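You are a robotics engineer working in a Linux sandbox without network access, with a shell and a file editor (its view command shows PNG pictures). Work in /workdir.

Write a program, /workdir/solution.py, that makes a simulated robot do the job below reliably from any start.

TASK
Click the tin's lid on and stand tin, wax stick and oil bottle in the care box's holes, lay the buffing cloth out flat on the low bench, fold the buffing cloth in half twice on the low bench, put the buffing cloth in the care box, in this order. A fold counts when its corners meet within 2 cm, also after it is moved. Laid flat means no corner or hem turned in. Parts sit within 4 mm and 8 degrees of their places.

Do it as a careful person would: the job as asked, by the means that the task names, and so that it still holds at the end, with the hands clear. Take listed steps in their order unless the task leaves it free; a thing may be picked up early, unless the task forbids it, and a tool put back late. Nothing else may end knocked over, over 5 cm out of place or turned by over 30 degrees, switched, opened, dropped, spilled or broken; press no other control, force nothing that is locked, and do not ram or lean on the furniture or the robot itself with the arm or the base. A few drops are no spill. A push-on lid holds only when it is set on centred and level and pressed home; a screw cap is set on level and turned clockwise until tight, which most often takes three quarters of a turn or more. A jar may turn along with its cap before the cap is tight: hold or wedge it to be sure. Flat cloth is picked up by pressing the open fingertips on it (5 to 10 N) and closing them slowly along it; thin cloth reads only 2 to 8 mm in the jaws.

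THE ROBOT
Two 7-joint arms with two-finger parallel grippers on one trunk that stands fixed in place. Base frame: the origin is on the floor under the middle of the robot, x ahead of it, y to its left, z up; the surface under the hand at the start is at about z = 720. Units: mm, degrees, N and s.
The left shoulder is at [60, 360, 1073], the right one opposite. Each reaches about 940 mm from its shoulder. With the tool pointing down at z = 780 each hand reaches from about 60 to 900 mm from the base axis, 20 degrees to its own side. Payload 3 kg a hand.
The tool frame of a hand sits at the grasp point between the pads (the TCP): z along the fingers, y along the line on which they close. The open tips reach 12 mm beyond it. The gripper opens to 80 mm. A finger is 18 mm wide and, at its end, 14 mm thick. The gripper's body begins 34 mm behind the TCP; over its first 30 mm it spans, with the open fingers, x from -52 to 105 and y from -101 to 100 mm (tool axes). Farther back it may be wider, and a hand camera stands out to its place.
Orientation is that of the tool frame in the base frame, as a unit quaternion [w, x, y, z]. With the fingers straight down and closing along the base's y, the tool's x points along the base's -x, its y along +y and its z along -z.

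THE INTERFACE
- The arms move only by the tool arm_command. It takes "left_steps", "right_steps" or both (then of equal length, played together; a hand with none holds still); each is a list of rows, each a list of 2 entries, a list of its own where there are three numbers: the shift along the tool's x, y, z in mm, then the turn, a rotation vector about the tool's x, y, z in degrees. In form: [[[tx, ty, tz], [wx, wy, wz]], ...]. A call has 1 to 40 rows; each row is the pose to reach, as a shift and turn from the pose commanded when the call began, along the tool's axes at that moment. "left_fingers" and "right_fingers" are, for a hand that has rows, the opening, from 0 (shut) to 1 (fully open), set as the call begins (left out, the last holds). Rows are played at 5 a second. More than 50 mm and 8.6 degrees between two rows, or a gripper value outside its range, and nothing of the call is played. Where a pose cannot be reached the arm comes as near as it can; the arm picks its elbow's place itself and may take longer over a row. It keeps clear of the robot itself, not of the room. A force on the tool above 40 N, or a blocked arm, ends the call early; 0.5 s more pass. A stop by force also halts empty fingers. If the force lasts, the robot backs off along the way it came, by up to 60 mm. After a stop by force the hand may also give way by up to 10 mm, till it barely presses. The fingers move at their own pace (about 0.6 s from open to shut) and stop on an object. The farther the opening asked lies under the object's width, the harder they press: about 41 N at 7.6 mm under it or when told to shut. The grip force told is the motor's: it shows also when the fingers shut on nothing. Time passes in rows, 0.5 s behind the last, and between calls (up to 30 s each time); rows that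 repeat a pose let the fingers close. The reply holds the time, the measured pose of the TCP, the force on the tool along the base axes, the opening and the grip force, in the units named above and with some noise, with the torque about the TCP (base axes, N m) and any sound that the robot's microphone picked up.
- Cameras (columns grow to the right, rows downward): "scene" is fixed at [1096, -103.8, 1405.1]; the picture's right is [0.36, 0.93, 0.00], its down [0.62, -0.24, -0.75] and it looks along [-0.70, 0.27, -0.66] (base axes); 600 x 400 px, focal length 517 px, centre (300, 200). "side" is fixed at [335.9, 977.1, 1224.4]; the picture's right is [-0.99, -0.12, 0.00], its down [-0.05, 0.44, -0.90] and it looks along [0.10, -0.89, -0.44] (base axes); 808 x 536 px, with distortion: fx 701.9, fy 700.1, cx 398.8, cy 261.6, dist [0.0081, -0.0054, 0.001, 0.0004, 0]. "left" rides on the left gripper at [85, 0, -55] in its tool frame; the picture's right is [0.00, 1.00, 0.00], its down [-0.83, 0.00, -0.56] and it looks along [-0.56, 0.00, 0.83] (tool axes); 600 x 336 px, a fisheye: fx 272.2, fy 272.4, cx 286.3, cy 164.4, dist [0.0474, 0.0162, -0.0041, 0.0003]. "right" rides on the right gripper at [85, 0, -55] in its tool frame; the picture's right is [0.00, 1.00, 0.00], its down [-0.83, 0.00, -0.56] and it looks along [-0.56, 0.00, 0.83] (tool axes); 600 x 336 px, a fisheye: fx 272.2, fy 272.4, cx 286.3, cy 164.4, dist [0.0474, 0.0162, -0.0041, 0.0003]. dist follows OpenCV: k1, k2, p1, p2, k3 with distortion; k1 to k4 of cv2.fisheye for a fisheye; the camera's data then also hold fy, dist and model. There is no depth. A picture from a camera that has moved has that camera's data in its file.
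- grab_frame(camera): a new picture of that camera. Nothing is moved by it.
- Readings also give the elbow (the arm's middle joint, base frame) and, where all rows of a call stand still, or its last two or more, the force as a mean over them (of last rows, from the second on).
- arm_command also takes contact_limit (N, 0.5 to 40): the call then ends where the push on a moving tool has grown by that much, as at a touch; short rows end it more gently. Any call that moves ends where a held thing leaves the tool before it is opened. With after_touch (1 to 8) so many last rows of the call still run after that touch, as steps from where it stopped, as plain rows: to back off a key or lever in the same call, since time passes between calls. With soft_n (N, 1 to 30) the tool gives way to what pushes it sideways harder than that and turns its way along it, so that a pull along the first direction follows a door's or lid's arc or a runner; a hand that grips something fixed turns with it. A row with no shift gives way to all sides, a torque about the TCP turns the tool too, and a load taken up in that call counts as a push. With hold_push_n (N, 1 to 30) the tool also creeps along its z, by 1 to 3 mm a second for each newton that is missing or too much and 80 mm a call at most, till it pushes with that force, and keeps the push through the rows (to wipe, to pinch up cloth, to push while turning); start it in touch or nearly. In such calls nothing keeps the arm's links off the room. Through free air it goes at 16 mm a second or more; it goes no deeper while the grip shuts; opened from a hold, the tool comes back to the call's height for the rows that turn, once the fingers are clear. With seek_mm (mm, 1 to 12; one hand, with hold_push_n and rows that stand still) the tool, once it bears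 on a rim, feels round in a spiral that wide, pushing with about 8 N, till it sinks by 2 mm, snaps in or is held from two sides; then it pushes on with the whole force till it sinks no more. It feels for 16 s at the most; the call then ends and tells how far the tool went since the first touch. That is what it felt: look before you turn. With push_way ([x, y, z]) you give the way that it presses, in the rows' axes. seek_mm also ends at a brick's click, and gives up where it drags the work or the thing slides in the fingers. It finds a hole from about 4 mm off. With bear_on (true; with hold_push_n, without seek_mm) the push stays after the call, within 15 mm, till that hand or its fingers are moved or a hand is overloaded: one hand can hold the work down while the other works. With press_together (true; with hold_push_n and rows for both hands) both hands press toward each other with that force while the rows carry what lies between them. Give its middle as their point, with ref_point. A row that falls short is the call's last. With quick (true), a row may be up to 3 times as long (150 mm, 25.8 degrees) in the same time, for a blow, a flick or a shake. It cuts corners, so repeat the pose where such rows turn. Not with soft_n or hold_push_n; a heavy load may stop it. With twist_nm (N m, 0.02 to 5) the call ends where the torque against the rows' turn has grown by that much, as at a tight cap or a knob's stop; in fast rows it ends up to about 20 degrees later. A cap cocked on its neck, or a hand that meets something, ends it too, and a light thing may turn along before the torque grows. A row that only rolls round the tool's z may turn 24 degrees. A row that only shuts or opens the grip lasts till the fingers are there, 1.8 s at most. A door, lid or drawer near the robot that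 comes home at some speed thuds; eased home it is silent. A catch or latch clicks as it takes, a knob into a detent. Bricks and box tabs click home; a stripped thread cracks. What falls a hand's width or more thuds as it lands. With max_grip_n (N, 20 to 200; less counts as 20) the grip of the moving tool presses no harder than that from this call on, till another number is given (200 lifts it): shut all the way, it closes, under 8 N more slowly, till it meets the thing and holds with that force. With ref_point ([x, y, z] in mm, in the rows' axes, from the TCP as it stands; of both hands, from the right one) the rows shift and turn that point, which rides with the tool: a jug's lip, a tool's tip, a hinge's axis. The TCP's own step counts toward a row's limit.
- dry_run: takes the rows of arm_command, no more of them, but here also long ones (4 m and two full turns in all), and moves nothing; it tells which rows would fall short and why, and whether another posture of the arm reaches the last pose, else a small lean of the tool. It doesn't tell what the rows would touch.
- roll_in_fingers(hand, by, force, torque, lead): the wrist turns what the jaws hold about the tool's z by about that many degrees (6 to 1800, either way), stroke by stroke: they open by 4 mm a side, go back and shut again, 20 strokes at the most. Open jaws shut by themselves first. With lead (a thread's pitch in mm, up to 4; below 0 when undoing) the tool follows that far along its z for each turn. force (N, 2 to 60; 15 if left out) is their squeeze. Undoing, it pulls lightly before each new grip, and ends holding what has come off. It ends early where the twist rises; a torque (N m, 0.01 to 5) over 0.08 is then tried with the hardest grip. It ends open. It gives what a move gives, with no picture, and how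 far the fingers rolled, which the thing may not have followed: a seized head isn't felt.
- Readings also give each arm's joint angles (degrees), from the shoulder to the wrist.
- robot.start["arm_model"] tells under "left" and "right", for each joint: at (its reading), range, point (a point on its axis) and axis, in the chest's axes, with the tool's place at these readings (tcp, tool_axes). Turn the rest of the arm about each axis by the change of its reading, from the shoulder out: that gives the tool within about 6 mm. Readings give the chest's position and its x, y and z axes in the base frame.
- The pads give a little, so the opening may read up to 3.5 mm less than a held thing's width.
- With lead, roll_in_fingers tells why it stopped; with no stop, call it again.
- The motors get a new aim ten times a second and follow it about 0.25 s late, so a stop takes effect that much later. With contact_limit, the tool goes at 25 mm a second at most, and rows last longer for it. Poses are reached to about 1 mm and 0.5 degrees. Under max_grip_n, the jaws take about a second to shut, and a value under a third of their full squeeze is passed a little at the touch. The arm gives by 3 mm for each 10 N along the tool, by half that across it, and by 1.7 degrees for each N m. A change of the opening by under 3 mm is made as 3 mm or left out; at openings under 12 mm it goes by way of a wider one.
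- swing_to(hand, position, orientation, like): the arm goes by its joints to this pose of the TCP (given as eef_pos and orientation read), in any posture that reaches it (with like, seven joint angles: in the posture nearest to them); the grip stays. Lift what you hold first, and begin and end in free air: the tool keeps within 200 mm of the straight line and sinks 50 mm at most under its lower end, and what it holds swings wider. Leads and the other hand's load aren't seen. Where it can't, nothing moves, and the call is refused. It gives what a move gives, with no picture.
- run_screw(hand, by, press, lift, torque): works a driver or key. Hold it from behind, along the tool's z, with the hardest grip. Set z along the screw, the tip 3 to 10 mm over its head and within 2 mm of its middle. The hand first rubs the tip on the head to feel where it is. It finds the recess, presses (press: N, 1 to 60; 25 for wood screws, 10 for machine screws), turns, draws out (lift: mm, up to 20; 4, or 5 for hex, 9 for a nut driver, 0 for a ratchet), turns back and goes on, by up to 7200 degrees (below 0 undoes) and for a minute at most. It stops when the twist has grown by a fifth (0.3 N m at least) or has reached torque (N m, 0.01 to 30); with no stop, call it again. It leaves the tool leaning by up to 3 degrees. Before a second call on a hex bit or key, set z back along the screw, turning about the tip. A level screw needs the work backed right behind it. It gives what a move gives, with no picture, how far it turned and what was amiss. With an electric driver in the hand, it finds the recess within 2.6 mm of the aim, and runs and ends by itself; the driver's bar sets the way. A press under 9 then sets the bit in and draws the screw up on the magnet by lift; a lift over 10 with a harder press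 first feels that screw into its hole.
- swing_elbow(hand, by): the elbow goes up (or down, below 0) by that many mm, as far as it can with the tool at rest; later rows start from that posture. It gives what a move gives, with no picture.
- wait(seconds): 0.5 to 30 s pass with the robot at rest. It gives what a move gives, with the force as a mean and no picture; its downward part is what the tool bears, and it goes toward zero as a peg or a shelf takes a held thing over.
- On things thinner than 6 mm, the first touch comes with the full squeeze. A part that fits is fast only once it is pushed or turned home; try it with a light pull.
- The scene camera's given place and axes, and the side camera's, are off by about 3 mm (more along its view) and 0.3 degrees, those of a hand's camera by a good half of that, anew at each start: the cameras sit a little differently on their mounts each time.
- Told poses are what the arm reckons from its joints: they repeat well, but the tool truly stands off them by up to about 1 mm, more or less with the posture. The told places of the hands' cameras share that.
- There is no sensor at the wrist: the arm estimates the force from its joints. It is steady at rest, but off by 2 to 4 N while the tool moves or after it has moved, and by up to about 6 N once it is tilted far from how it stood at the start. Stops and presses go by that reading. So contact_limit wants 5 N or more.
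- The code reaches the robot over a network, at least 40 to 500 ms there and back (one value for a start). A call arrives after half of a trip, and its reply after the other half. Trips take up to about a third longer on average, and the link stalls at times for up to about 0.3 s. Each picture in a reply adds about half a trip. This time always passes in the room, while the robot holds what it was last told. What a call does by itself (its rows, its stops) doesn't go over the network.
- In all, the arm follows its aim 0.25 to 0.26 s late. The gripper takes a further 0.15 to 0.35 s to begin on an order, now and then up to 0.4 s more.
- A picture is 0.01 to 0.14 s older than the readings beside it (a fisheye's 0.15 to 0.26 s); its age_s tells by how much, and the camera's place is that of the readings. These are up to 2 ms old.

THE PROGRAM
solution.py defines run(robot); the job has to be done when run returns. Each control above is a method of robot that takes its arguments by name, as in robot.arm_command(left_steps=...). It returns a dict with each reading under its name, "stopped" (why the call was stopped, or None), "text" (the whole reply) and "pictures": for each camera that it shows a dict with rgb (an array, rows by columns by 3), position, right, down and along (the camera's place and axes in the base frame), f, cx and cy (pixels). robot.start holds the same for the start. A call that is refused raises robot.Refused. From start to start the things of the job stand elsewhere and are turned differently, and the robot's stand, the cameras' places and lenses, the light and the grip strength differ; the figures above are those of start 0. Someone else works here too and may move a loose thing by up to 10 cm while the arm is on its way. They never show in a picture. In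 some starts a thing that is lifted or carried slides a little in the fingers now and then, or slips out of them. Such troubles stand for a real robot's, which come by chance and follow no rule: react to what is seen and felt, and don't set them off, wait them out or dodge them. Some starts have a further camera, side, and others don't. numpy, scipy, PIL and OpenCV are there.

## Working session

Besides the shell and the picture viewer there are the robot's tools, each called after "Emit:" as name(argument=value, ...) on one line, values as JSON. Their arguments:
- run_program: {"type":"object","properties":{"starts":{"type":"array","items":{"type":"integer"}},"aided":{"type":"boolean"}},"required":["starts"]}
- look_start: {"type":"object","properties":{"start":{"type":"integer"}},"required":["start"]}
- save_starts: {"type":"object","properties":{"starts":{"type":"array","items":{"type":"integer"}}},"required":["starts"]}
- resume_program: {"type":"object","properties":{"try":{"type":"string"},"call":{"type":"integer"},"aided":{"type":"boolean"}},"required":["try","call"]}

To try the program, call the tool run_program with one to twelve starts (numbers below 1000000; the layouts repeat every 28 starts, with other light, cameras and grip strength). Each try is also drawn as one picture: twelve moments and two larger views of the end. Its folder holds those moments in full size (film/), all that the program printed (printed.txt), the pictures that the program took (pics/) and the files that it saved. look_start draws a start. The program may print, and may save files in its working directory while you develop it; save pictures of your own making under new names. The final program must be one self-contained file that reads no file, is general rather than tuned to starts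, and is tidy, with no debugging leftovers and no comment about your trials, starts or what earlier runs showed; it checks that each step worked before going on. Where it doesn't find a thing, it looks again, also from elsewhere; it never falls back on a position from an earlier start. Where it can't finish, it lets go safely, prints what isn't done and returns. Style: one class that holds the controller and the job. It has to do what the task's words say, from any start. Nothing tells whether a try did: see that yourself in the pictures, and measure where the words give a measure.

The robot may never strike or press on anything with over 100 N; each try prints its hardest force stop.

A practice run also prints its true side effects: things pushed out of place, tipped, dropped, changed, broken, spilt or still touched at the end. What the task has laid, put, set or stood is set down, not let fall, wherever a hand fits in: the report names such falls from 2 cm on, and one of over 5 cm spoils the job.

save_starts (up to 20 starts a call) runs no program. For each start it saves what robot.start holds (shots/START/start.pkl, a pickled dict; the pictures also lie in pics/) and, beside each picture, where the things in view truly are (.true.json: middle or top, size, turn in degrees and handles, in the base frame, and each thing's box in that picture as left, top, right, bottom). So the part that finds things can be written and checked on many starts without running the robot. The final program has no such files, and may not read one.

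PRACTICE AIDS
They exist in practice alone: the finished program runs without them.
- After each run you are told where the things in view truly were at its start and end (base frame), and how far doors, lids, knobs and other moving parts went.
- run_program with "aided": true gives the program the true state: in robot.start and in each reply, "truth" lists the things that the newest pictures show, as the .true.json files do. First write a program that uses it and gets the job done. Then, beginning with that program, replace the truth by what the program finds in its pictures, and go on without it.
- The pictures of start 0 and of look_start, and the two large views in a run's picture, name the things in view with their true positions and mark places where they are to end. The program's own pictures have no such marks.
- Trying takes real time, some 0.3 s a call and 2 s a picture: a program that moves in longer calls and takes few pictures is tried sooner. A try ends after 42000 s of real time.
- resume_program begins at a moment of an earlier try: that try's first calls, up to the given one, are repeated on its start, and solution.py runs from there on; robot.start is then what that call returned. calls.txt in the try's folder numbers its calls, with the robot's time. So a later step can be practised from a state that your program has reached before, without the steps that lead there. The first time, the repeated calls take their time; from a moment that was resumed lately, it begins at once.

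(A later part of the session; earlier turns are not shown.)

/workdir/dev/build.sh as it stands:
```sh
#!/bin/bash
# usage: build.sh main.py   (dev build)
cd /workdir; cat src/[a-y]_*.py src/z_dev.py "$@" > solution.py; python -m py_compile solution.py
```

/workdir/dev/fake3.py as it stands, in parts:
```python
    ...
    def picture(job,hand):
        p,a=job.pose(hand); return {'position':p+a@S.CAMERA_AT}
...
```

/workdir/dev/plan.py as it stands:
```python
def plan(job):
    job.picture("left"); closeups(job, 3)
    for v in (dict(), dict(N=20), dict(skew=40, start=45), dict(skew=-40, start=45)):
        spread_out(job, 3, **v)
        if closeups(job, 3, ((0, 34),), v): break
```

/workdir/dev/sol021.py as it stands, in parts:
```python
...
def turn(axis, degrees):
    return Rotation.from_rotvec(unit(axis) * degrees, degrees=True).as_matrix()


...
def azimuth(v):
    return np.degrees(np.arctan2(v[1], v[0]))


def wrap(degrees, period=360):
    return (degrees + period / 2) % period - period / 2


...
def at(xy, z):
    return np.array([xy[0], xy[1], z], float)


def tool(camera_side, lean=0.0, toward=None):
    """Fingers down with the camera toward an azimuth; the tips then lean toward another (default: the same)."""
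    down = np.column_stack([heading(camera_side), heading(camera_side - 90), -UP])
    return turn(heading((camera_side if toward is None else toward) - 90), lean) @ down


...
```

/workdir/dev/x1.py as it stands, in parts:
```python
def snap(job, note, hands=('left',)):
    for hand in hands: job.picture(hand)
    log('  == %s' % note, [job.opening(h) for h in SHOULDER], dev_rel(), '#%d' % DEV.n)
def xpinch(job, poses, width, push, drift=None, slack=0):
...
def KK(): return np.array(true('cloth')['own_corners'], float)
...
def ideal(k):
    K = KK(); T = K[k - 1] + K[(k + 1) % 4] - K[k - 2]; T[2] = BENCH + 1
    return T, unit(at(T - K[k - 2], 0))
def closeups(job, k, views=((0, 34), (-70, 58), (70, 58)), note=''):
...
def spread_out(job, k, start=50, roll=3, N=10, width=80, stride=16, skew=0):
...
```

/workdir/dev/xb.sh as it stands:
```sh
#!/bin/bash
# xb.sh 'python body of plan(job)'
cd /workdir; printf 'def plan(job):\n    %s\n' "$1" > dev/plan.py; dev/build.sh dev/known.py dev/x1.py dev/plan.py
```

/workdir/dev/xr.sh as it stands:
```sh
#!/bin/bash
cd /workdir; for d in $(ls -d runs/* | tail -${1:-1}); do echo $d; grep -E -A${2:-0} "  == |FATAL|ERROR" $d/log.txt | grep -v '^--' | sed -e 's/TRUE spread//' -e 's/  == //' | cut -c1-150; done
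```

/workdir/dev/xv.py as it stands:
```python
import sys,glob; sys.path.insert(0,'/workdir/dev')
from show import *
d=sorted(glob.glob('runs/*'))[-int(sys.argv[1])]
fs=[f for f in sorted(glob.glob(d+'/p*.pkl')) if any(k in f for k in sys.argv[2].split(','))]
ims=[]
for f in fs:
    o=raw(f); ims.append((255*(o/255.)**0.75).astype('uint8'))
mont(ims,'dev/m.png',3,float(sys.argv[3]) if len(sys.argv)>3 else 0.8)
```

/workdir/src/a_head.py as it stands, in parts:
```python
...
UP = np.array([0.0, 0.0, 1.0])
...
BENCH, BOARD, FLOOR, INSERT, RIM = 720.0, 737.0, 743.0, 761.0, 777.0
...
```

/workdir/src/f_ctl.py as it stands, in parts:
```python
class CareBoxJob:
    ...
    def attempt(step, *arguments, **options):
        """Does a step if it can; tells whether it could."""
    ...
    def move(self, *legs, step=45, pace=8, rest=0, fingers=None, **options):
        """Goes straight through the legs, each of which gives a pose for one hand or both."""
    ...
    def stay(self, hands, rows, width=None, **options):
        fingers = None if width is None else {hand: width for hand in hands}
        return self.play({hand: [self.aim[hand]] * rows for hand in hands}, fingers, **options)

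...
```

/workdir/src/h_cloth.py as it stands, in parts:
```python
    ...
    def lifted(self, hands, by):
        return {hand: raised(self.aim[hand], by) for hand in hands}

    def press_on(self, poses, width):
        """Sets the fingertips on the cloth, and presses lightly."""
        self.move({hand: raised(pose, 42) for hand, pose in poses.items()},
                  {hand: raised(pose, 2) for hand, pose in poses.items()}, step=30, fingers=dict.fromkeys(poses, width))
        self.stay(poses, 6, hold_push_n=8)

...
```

```bash
cd /workdir; dev/xr.sh 1; python dev/xv.py 1 closeups 0.9
```

```text
runs/048_start218
corner  [-16. -17.   0.] TRUE open 1.00 top 726 sides [356, 356, 340, 339] diag [503, 480] z [1, 1, 1, 1] #10
corner {} [-18. -15.   0.] TRUE open 0.99 top 727 sides [355, 355, 337, 340] diag [502, 479] z [1, 1, 1, 1] #22
corner {'N': 20} [-18. -14.   0.] TRUE open 0.99 top 727 sides [355, 355, 337, 341] diag [502, 479] z [1, 1, 1, 1] #34
corner {'skew': 40, 'start': 45} [-17. -13.   0.] TRUE open 0.99 top 727 sides [355, 355, 338, 342] diag [502, 481] z [1, 1, 1, 1] #46
corner {'skew': -40, 'start': 45} [-18. -14.   0.] TRUE open 0.99 top 727 sides [354, 356, 336, 342] diag [502, 479] z [1, 1, 1, 1] #58
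```

View /workdir/dev/m.png

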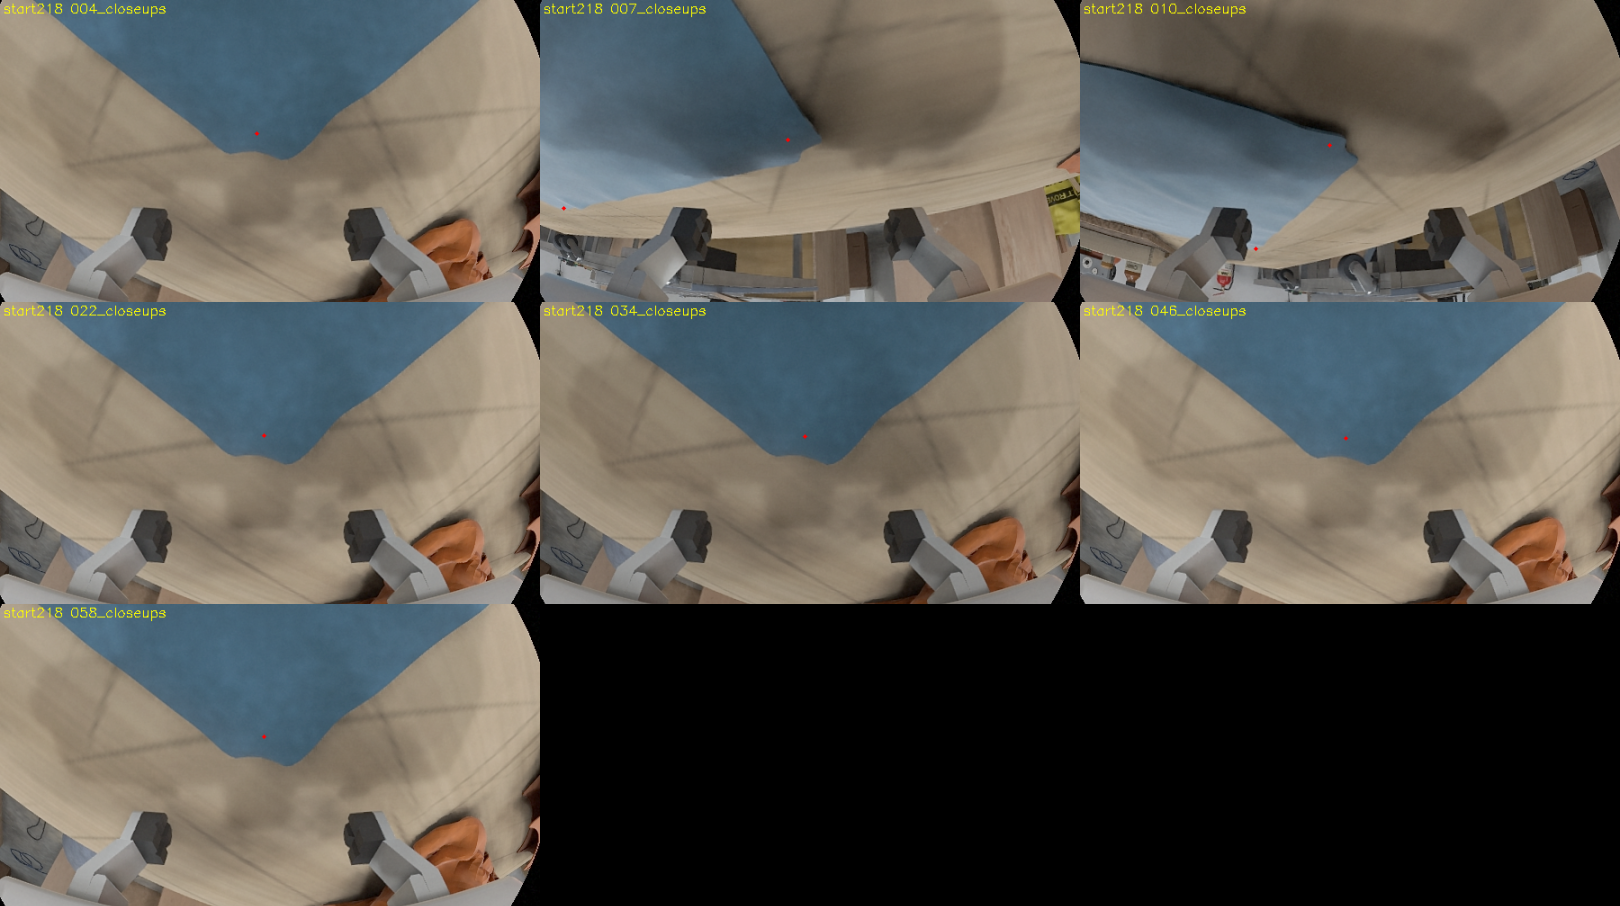

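```bash
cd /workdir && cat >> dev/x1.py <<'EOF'
def cpose(job, k, inside, closing, z=BENCH + 14, roll=0):
    T, u = ideal(k); c = turn(UP, closing) @ u; side = 135 + wrap(azimuth(c) + 90 - 135, 180)
    pose = at(T - inside * u, z), tool(side, roll, azimuth(c))
    job.move({'left': (at(pose[0], 790), pose[1])})
    return pose, u
def c_spread(job, k, inside=16, closing=90, width=44, N=12):
    pose, u = cpose(job, k, inside, closing)
    job.press_on({'left': pose}, 0); job.attempt(job.stay, ['left'], 4, width, hold_push_n=N)
    job.move(job.lifted(['left'], 40), step=15)
def c_drag(job, k, inside=14, far=25, N=15, closing=90):
    pose, u = cpose(job, k, inside, closing)
    job.press_on({'left': pose}, 0); p, a = job.aim['left']
    job.move({'left': (p - far * u, a)}, step=8, hold_push_n=N); snap(job, 'dragged in')
    job.move(job.lifted(['left'], 25), step=15)
    job.press_on({'left': (pose[0] - (far + 35) * u, a)}, 0); p, a = job.aim['left']
    job.move({'left': (p + far * u, a)}, step=8, hold_push_n=6)
    job.move(job.lifted(['left'], 40), step=15)
def c_twist(job, k, inside=16, by=80, N=15):
    pose, u = cpose(job, k, inside, 90)
    job.press_on({'left': pose}, 0); p, a = job.aim['left']
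    job.move({'left': (p, turn(UP, by / 2) @ a)}, {'left': (p, turn(UP, -by / 2) @ a)}, {'left': (p, a)}, hold_push_n=N)
    job.move(job.lifted(['left'], 40), step=15)
def c_pinch(job, k, inside=24, closing=0, width=40, N=8, up=10, out=0):
    pose, u = cpose(job, k, inside, closing)
    xpinch(job, {'left': pose}, width, N); snap(job, 'pinched')
    p, a = job.aim['left']; job.move({'left': (at(p + out * u, BENCH + 14 + up), a)}, step=10)
    job.stay(['left'], 2, 40); job.move(job.lifted(['left'], 40), step=15)
def trials(job, k, steps):
    job.picture('left')
    for f, v in steps:
        f(job, k, **v)
        if closeups(job, k, ((0, 34),), '%s %s' % (f.__name__, list(v.values()))): break
EOF
dev/xb.sh 'trials(job, 3, [(c_spread, {}), (c_twist, {}), (c_drag, {}), (c_pinch, dict(inside=24, closing=0, width=40)), (c_pinch, dict(inside=18, closing=90, width=50)), (c_pinch, dict(inside=14, closing=0, width=24)), (c_pinch, dict(inside=20, closing=45, width=40))])'
```

```text
(no output)
```

Emit:
resume_program(try="022_start218", call=213, aided=true)

```text
start 218: the program ran to its end; ended at 510 s after 57 calls; force stops 0; side effects: care cloth is still touched; picture: runs/049_start218/film.png
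truly, at the start (base frame, mm): polish tin middle [300.0, 46.0, 748.0], turned -30.0 degrees; wax stick middle [495.0, 38.0, 768.0], turned -82.0 degrees; oil bottle middle [550.0, 38.0, 783.0], turned -90.0 degrees; polish lid middle [438.0, 38.0, 743.0], turned -90.0 degrees; buffing cloth middle [521.0, 255.0, 736.0], its own corners [[509.0, 401.0, 723.0], [531.0, 249.0, 721.0], [625.0, 105.0, 721.0], [460.0, 233.0, 722.0]], 29% lying open; low bench top [582.0, 240.0, 720.0], turned -90.0 degrees; care box top [450.0, -219.0, 743.0], turned -90.0 degrees; care box middle [450.0, -180.0, 757.0], turned -90.0 degrees; care kit board middle [450.0, -130.0, 735.0], turned -90.0 degrees
truly, at the end (base frame, mm): polish tin middle [387.0, -63.0, 760.0], turned -158.0 degrees; wax stick middle [460.0, -64.0, 774.0], turned -90.0 degrees; oil bottle middle [522.0, -64.0, 789.0], turned -90.0 degrees; polish lid middle [387.0, -63.0, 775.0], turned -112.0 degrees; buffing cloth middle [661.0, 337.0, 721.0], its own corners [[815.0, 140.0, 721.0], [463.0, 183.0, 721.0], [508.0, 536.0, 721.0], [849.0, 485.0, 721.0]], 99% lying open; low bench top [582.0, 240.0, 720.0], turned -90.0 degrees; care box top [450.0, -219.0, 743.0], turned -90.0 degrees; orange t-shirt middle [774.0, 719.0, 763.0], its own corners (two of the hem, then the upper outer ends) [[684.0, 695.0, 723.0], [780.0, 730.0, 722.0], [687.0, 609.0, 729.0], [707.0, 776.0, 721.0]], the middle of its top edge [877.0, 688.0, 722.0], 12% lying open; care box middle [450.0, -180.0, 757.0], turned -90.0 degrees; care kit board middle [450.0, -130.0, 735.0], turned -90.0 degrees; vent leaflet middle [669.0, 350.0, 463.0], turned -90.0 degrees; folded orange t-shirt middle [470.0, 711.0, 749.0], turned -89.0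 degrees; folded orange t-shirt middle [476.0, 703.0, 729.0], turned -91.0 degrees
```

```bash
cd /workdir; dev/xr.sh 1; python dev/xv.py 1 closeups,snap 0.75
```

```text
runs/049_start218
corner c_spread [] [-14. -25.   0.] TRUE open 0.99 top 728 sides [353, 357, 341, 332] diag [500, 477] z [1, 1, 1, 1] #9
corner c_twist [] [-28. -15.   0.] TRUE open 0.99 top 731 sides [355, 357, 329, 339] diag [499, 476] z [1, 1, 1, 1] #17
dragged in [0.0, 30.0]  499 / 499 [[0, 0, 1], [-353, 38, 1], [-309, 392, 1], [2, 323, 0]] top 740 #22
corner c_drag [] [-8. -5.  0.] TRUE open 1.00 top 729 sides [354, 356, 347, 350] diag [500, 495] z [1, 1, 1, 1] #30
pinched [2.8, 30.0]  501 / 501 [[0, 0, 1], [-352, 43, 1], [-307, 396, 1], [12, 329, 14]] top 746 #36
corner c_pinch [24, 0, 40] [-18. -12.   0.] TRUE open 0.99 top 731 sides [355, 356, 338, 342] diag [501, 482] z [1, 1, 1, 1] #42
pinched [0.0, 30.0]  501 / 501 [[0, 0, 1], [-352, 43, 1], [-307, 396, 1], [27, 340, 1]] top 731 #48
corner c_pinch [18, 90, 50] [-17. -12.   0.] TRUE open 0.99 top 730 sides [355, 356, 339, 342] diag [501, 483] z [1, 1, 1, 1] #54
FATAL ^^^^^^^^^^^^^^^^^^^^^^^
```

View /workdir/dev/m.png

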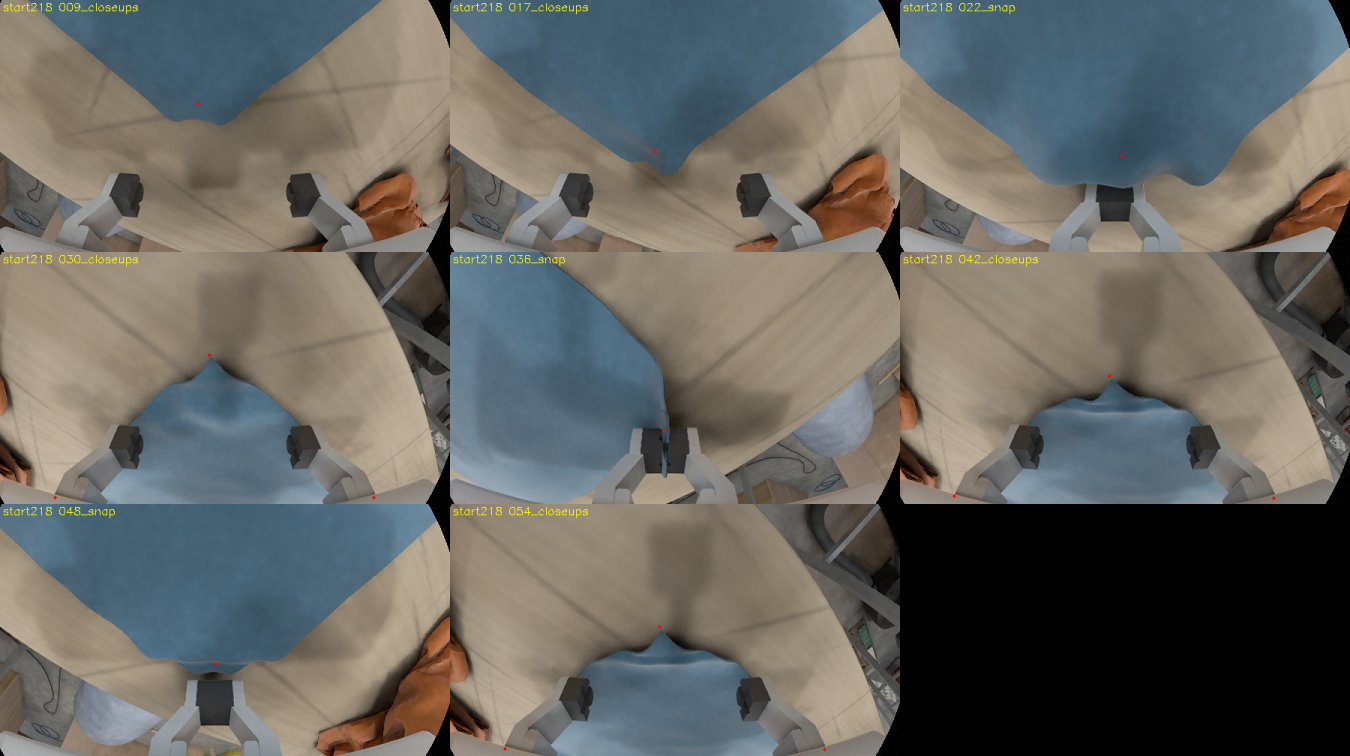

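```bash
cd /workdir && grep -A8 FATAL runs/049*/log.txt | tail -5 | cut -c1-200; cat >> dev/x1.py <<'EOF'
def c_push(job, k, inside=14, far=25, N=15, closing=90):
    pose, u = cpose(job, k, inside, closing)
    job.press_on({'left': pose}, 0); p, a = job.aim['left']
    job.move({'left': (p - far * u, a)}, step=8, hold_push_n=N)
    job.move(job.lifted(['left'], 40), step=15)
def c_iron(job, k, **v): spread_out(job, k, **v)
def trials(job, k, steps, views=((180, 45),)):
    job.picture('left')
    for f, v in steps:
        f(job, k, **v)
        if closeups(job, k, views, '%s %s' % (f.__name__, list(v.values()))): break
EOF
dev/xb.sh 'trials(job, 3, [(c_push, dict(inside=60, far=30, N=6)), (c_push, {}), (c_push, dict(inside=75, far=-25, N=6)), (c_iron, dict(start=65)), (c_push, dict(inside=14, far=40)), (c_push, dict(inside=100, far=30, N=6)), (c_iron, dict(start=65))])'
```

```text
  File "solution.py", line 576, in stay
    return self.play({hand: [self.aim[hand]] * rows for hand in hands}, fingers, **options)
           ~~~~~~~~~^^^^^^^^^^^^^^^^^^^^^^^^^^^^^^^^^^^^^^^^^^^^^^^^^^^^^^^^^^^^^^^^^^^^^^^
  File "solution.py", line 561, in play
    raise RuntimeError(stopped or 'an arm fell short')
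```

Emit:
resume_program(try="022_start218", call=213, aided=true)

```text
start 218: the program ran to its end; ended at 518 s after 65 calls; force stops 0; side effects: none; picture: runs/050_start218/film.png
truly, at the start (base frame, mm): polish tin middle [300.0, 46.0, 748.0], turned -30.0 degrees; wax stick middle [495.0, 38.0, 768.0], turned -82.0 degrees; oil bottle middle [550.0, 38.0, 783.0], turned -90.0 degrees; polish lid middle [438.0, 38.0, 743.0], turned -90.0 degrees; buffing cloth middle [521.0, 255.0, 736.0], its own corners [[509.0, 401.0, 723.0], [531.0, 249.0, 721.0], [625.0, 105.0, 721.0], [460.0, 233.0, 722.0]], 29% lying open; low bench top [582.0, 240.0, 720.0], turned -90.0 degrees; care box top [450.0, -219.0, 743.0], turned -90.0 degrees; care box middle [450.0, -180.0, 757.0], turned -90.0 degrees; care kit board middle [450.0, -130.0, 735.0], turned -90.0 degrees
truly, at the end (base frame, mm): polish tin middle [387.0, -63.0, 760.0], turned -158.0 degrees; wax stick middle [460.0, -64.0, 774.0], turned -90.0 degrees; oil bottle middle [522.0, -64.0, 789.0], turned -90.0 degrees; polish lid middle [387.0, -63.0, 775.0], turned -112.0 degrees; buffing cloth middle [600.0, 302.0, 722.0], its own corners [[778.0, 125.0, 721.0], [424.0, 127.0, 721.0], [425.0, 482.0, 721.0], [765.0, 465.0, 721.0]], 97% lying open; low bench top [582.0, 240.0, 720.0], turned -90.0 degrees; care box top [450.0, -219.0, 743.0], turned -90.0 degrees; orange t-shirt middle [774.0, 719.0, 763.0], its own corners (two of the hem, then the upper outer ends) [[684.0, 695.0, 723.0], [780.0, 730.0, 722.0], [687.0, 609.0, 729.0], [707.0, 776.0, 721.0]], the middle of its top edge [877.0, 688.0, 722.0], 12% lying open; care box middle [450.0, -180.0, 757.0],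 turned -90.0 degrees; care kit board middle [450.0, -130.0, 735.0], turned -90.0 degrees; vent leaflet middle [669.0, 350.0, 463.0], turned -90.0 degrees; folded orange t-shirt middle [470.0, 711.0, 749.0], turned -89.0 degrees; folded orange t-shirt middle [476.0, 703.0, 729.0], turned -91.0 degrees
```

```bash
cd /workdir; dev/xr.sh 1; python dev/xv.py 1 closeups,snap 0.9
```

```text
runs/050_start218
corner c_push [60, 30, 6] [-22. -19.   0.] TRUE open 1.00 top 728 sides [356, 356, 334, 338] diag [503, 475] z [1, 1, 1, 1] #9
corner c_push [] [-23. -22.   0.] TRUE open 1.00 top 729 sides [356, 356, 334, 335] diag [503, 472] z [1, 1, 1, 1] #17
corner c_push [75, -25, 6] [-14. -14.   0.] TRUE open 0.98 top 726 sides [353, 355, 339, 341] diag [502, 479] z [1, 1, 1, 1] #25
corner c_iron [65] [-18. -17.   0.] TRUE open 0.99 top 727 sides [354, 355, 337, 338] diag [502, 476] z [1, 1, 1, 1] #37
corner c_push [14, 40] [-19. -17.   0.] TRUE open 0.99 top 730 sides [354, 355, 336, 338] diag [502, 475] z [1, 1, 1, 1] #45
corner c_push [100, 30, 6] [-26. -24.   0.] TRUE open 0.95 top 740 sides [354, 355, 329, 332] diag [502, 465] z [1, 1, 1, 1] #53
corner c_iron [65] [-14. -15.   0.] TRUE open 0.97 top 736 sides [354, 355, 340, 340] diag [502, 480] z [1, 1, 1, 1] #65
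```

View /workdir/dev/m.png

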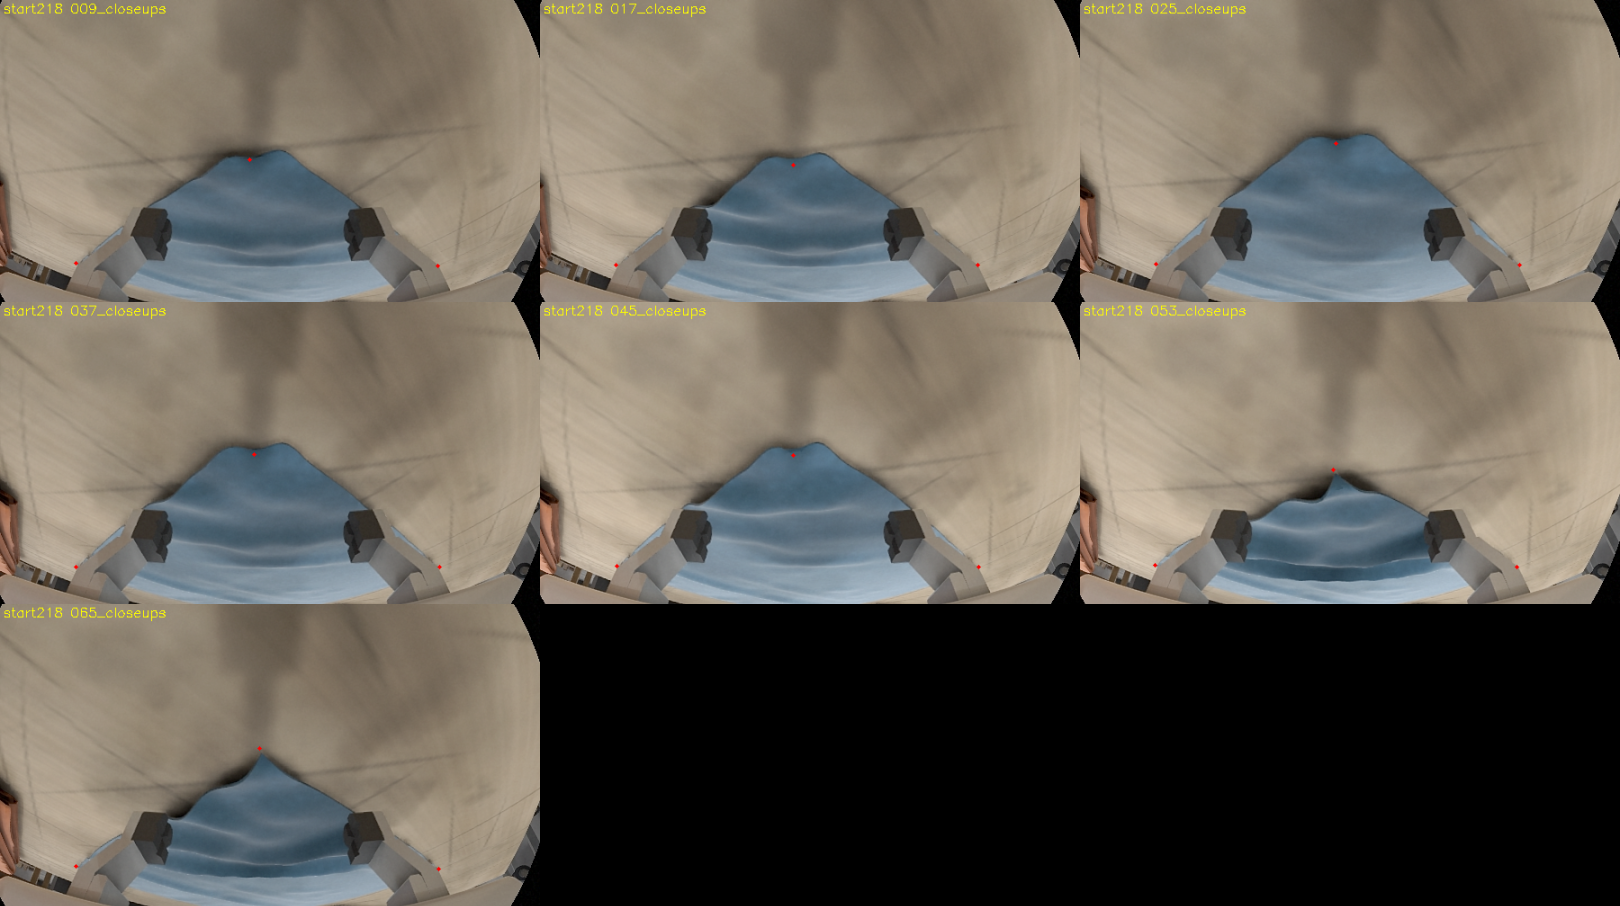

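```bash
cd /workdir && cat >> dev/x1.py <<'EOF'
def c_profile(job, k, inside=70, back=25):
    pose, u = cpose(job, k, inside, 0)
    xpinch(job, {'left': pose}, 36, 8); snap(job, 'pinched')
    p, a = job.aim['left']; job.move({'left': (at(p, BENCH + 75), a)}, step=15, rest=2); snap(job, 'profile')
    job.move({'left': (at(p + back * u, BENCH + 55), a)}, {'left': (at(p - 20 * u, BENCH + 18), a)}, step=8, rest=1); snap(job, 'landed')
    job.stay(['left'], 2, 40); job.move(job.lifted(['left'], 40), step=15)
def c_draw(job, k, far=35, N=15):
    T, u = ideal(k); pose, u = cpose(job, k, (T - KK()[k]) @ u + 4, 90)
    job.press_on({'left': pose}, 0); p, a = job.aim['left']
    job.move({'left': (p + far * u, a)}, step=8, hold_push_n=N)
    job.move(job.lifted(['left'], 40), step=15)
def trials(job, k, steps, views=((180, 45),), stop=False):
    job.picture('left')
    for f, v in steps:
        f(job, k, **v)
        if closeups(job, k, views, '%s %s' % (f.__name__, list(v.values()))) and stop: break
EOF
dev/xb.sh 'trials(job, 3, [(c_profile, {}), (c_push, dict(inside=20, far=30)), (c_push, dict(inside=100, far=30, N=6)), (c_draw, {}), (c_profile, {})])'
```

```text
(no output)
```

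Emit:
resume_program(try="022_start218", call=213, aided=true)

```text
start 218: the program ran to its end; ended at 484 s after 55 calls; force stops 0; side effects: none; picture: runs/051_start218/film.png
truly, at the start (base frame, mm): polish tin middle [300.0, 46.0, 748.0], turned -30.0 degrees; wax stick middle [495.0, 38.0, 768.0], turned -82.0 degrees; oil bottle middle [550.0, 38.0, 783.0], turned -90.0 degrees; polish lid middle [438.0, 38.0, 743.0], turned -90.0 degrees; buffing cloth middle [521.0, 255.0, 736.0], its own corners [[509.0, 401.0, 723.0], [531.0, 249.0, 721.0], [625.0, 105.0, 721.0], [460.0, 233.0, 722.0]], 29% lying open; low bench top [582.0, 240.0, 720.0], turned -90.0 degrees; care box top [450.0, -219.0, 743.0], turned -90.0 degrees; care box middle [450.0, -180.0, 757.0], turned -90.0 degrees; care kit board middle [450.0, -130.0, 735.0], turned -90.0 degrees
truly, at the end (base frame, mm): polish tin middle [387.0, -63.0, 760.0], turned -158.0 degrees; wax stick middle [460.0, -64.0, 774.0], turned -90.0 degrees; oil bottle middle [522.0, -64.0, 789.0], turned -90.0 degrees; polish lid middle [387.0, -63.0, 775.0], turned -112.0 degrees; buffing cloth middle [622.0, 321.0, 722.0], its own corners [[801.0, 146.0, 721.0], [447.0, 148.0, 721.0], [451.0, 503.0, 721.0], [747.0, 438.0, 723.0]], 93% lying open; low bench top [582.0, 240.0, 720.0], turned -90.0 degrees; care box top [450.0, -219.0, 743.0], turned -90.0 degrees; orange t-shirt middle [774.0, 719.0, 763.0], its own corners (two of the hem, then the upper outer ends) [[684.0, 695.0, 723.0], [780.0, 730.0, 722.0], [687.0, 609.0, 729.0], [707.0, 776.0, 721.0]], the middle of its top edge [877.0, 688.0, 722.0], 12% lying open; care box middle [450.0, -180.0, 757.0], turned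 -90.0 degrees; care kit board middle [450.0, -130.0, 735.0], turned -90.0 degrees; vent leaflet middle [669.0, 350.0, 463.0], turned -90.0 degrees; folded orange t-shirt middle [470.0, 711.0, 749.0], turned -89.0 degrees; folded orange t-shirt middle [476.0, 703.0, 729.0], turned -91.0 degrees
```

```bash
cd /workdir; dev/xr.sh 1; python dev/xv.py 1 closeups,snap 0.9
```

```text
runs/051_start218
pinched [1.9, 30.0]  501 / 501 [[0, 0, 1], [-352, 0, 1], [-353, 355, 1], [-39, 314, 1]] top 745 #7
profile [1.9, 30.0]  499 / 499 [[0, 0, 1], [-353, -2, 1], [-352, 354, 1], [-52, 301, 25]] top 791 #9
landed [1.9, 30.0]  500 / 500 [[0, 0, 1], [-354, -1, 1], [-353, 354, 1], [-61, 292, 1]] top 749 #11
corner c_profile [] [-59. -61.   0.] TRUE open 0.93 top 752 sides [354, 355, 301, 300] diag [500, 418] z [1, 1, 1, 1] #16
corner c_push [20, 30] [-59. -61.   0.] TRUE open 0.93 top 752 sides [354, 355, 301, 300] diag [500, 418] z [1, 1, 1, 1] #24
corner c_push [100, 30, 6] [-76. -87.   0.] TRUE open 0.89 top 743 sides [354, 355, 291, 278] diag [500, 388] z [1, 1, 1, 1] #32
corner c_draw [] [-57. -66.   0.] TRUE open 0.94 top 744 sides [354, 356, 304, 295] diag [499, 418] z [1, 1, 1, 1] #40
pinched [1.9, 30.0]  500 / 500 [[0, 0, 1], [-354, 2, 1], [-350, 357, 1], [-51, 293, 16]] top 746 #46
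profile [1.9, 30.0]  500 / 500 [[0, 0, 1], [-354, 2, 1], [-350, 357, 1], [-50, 292, 60]] top 787 #48
landed [1.9, 30.0]  500 / 500 [[0, 0, 1], [-354, 2, 1], [-350, 357, 1], [-64, 278, 4]] top 744 #50
corner c_profile [] [-58. -63.   2.] TRUE open 0.93 top 746 sides [354, 355, 303, 297] diag [500, 417] z [1, 1, 1, 3] #55
```

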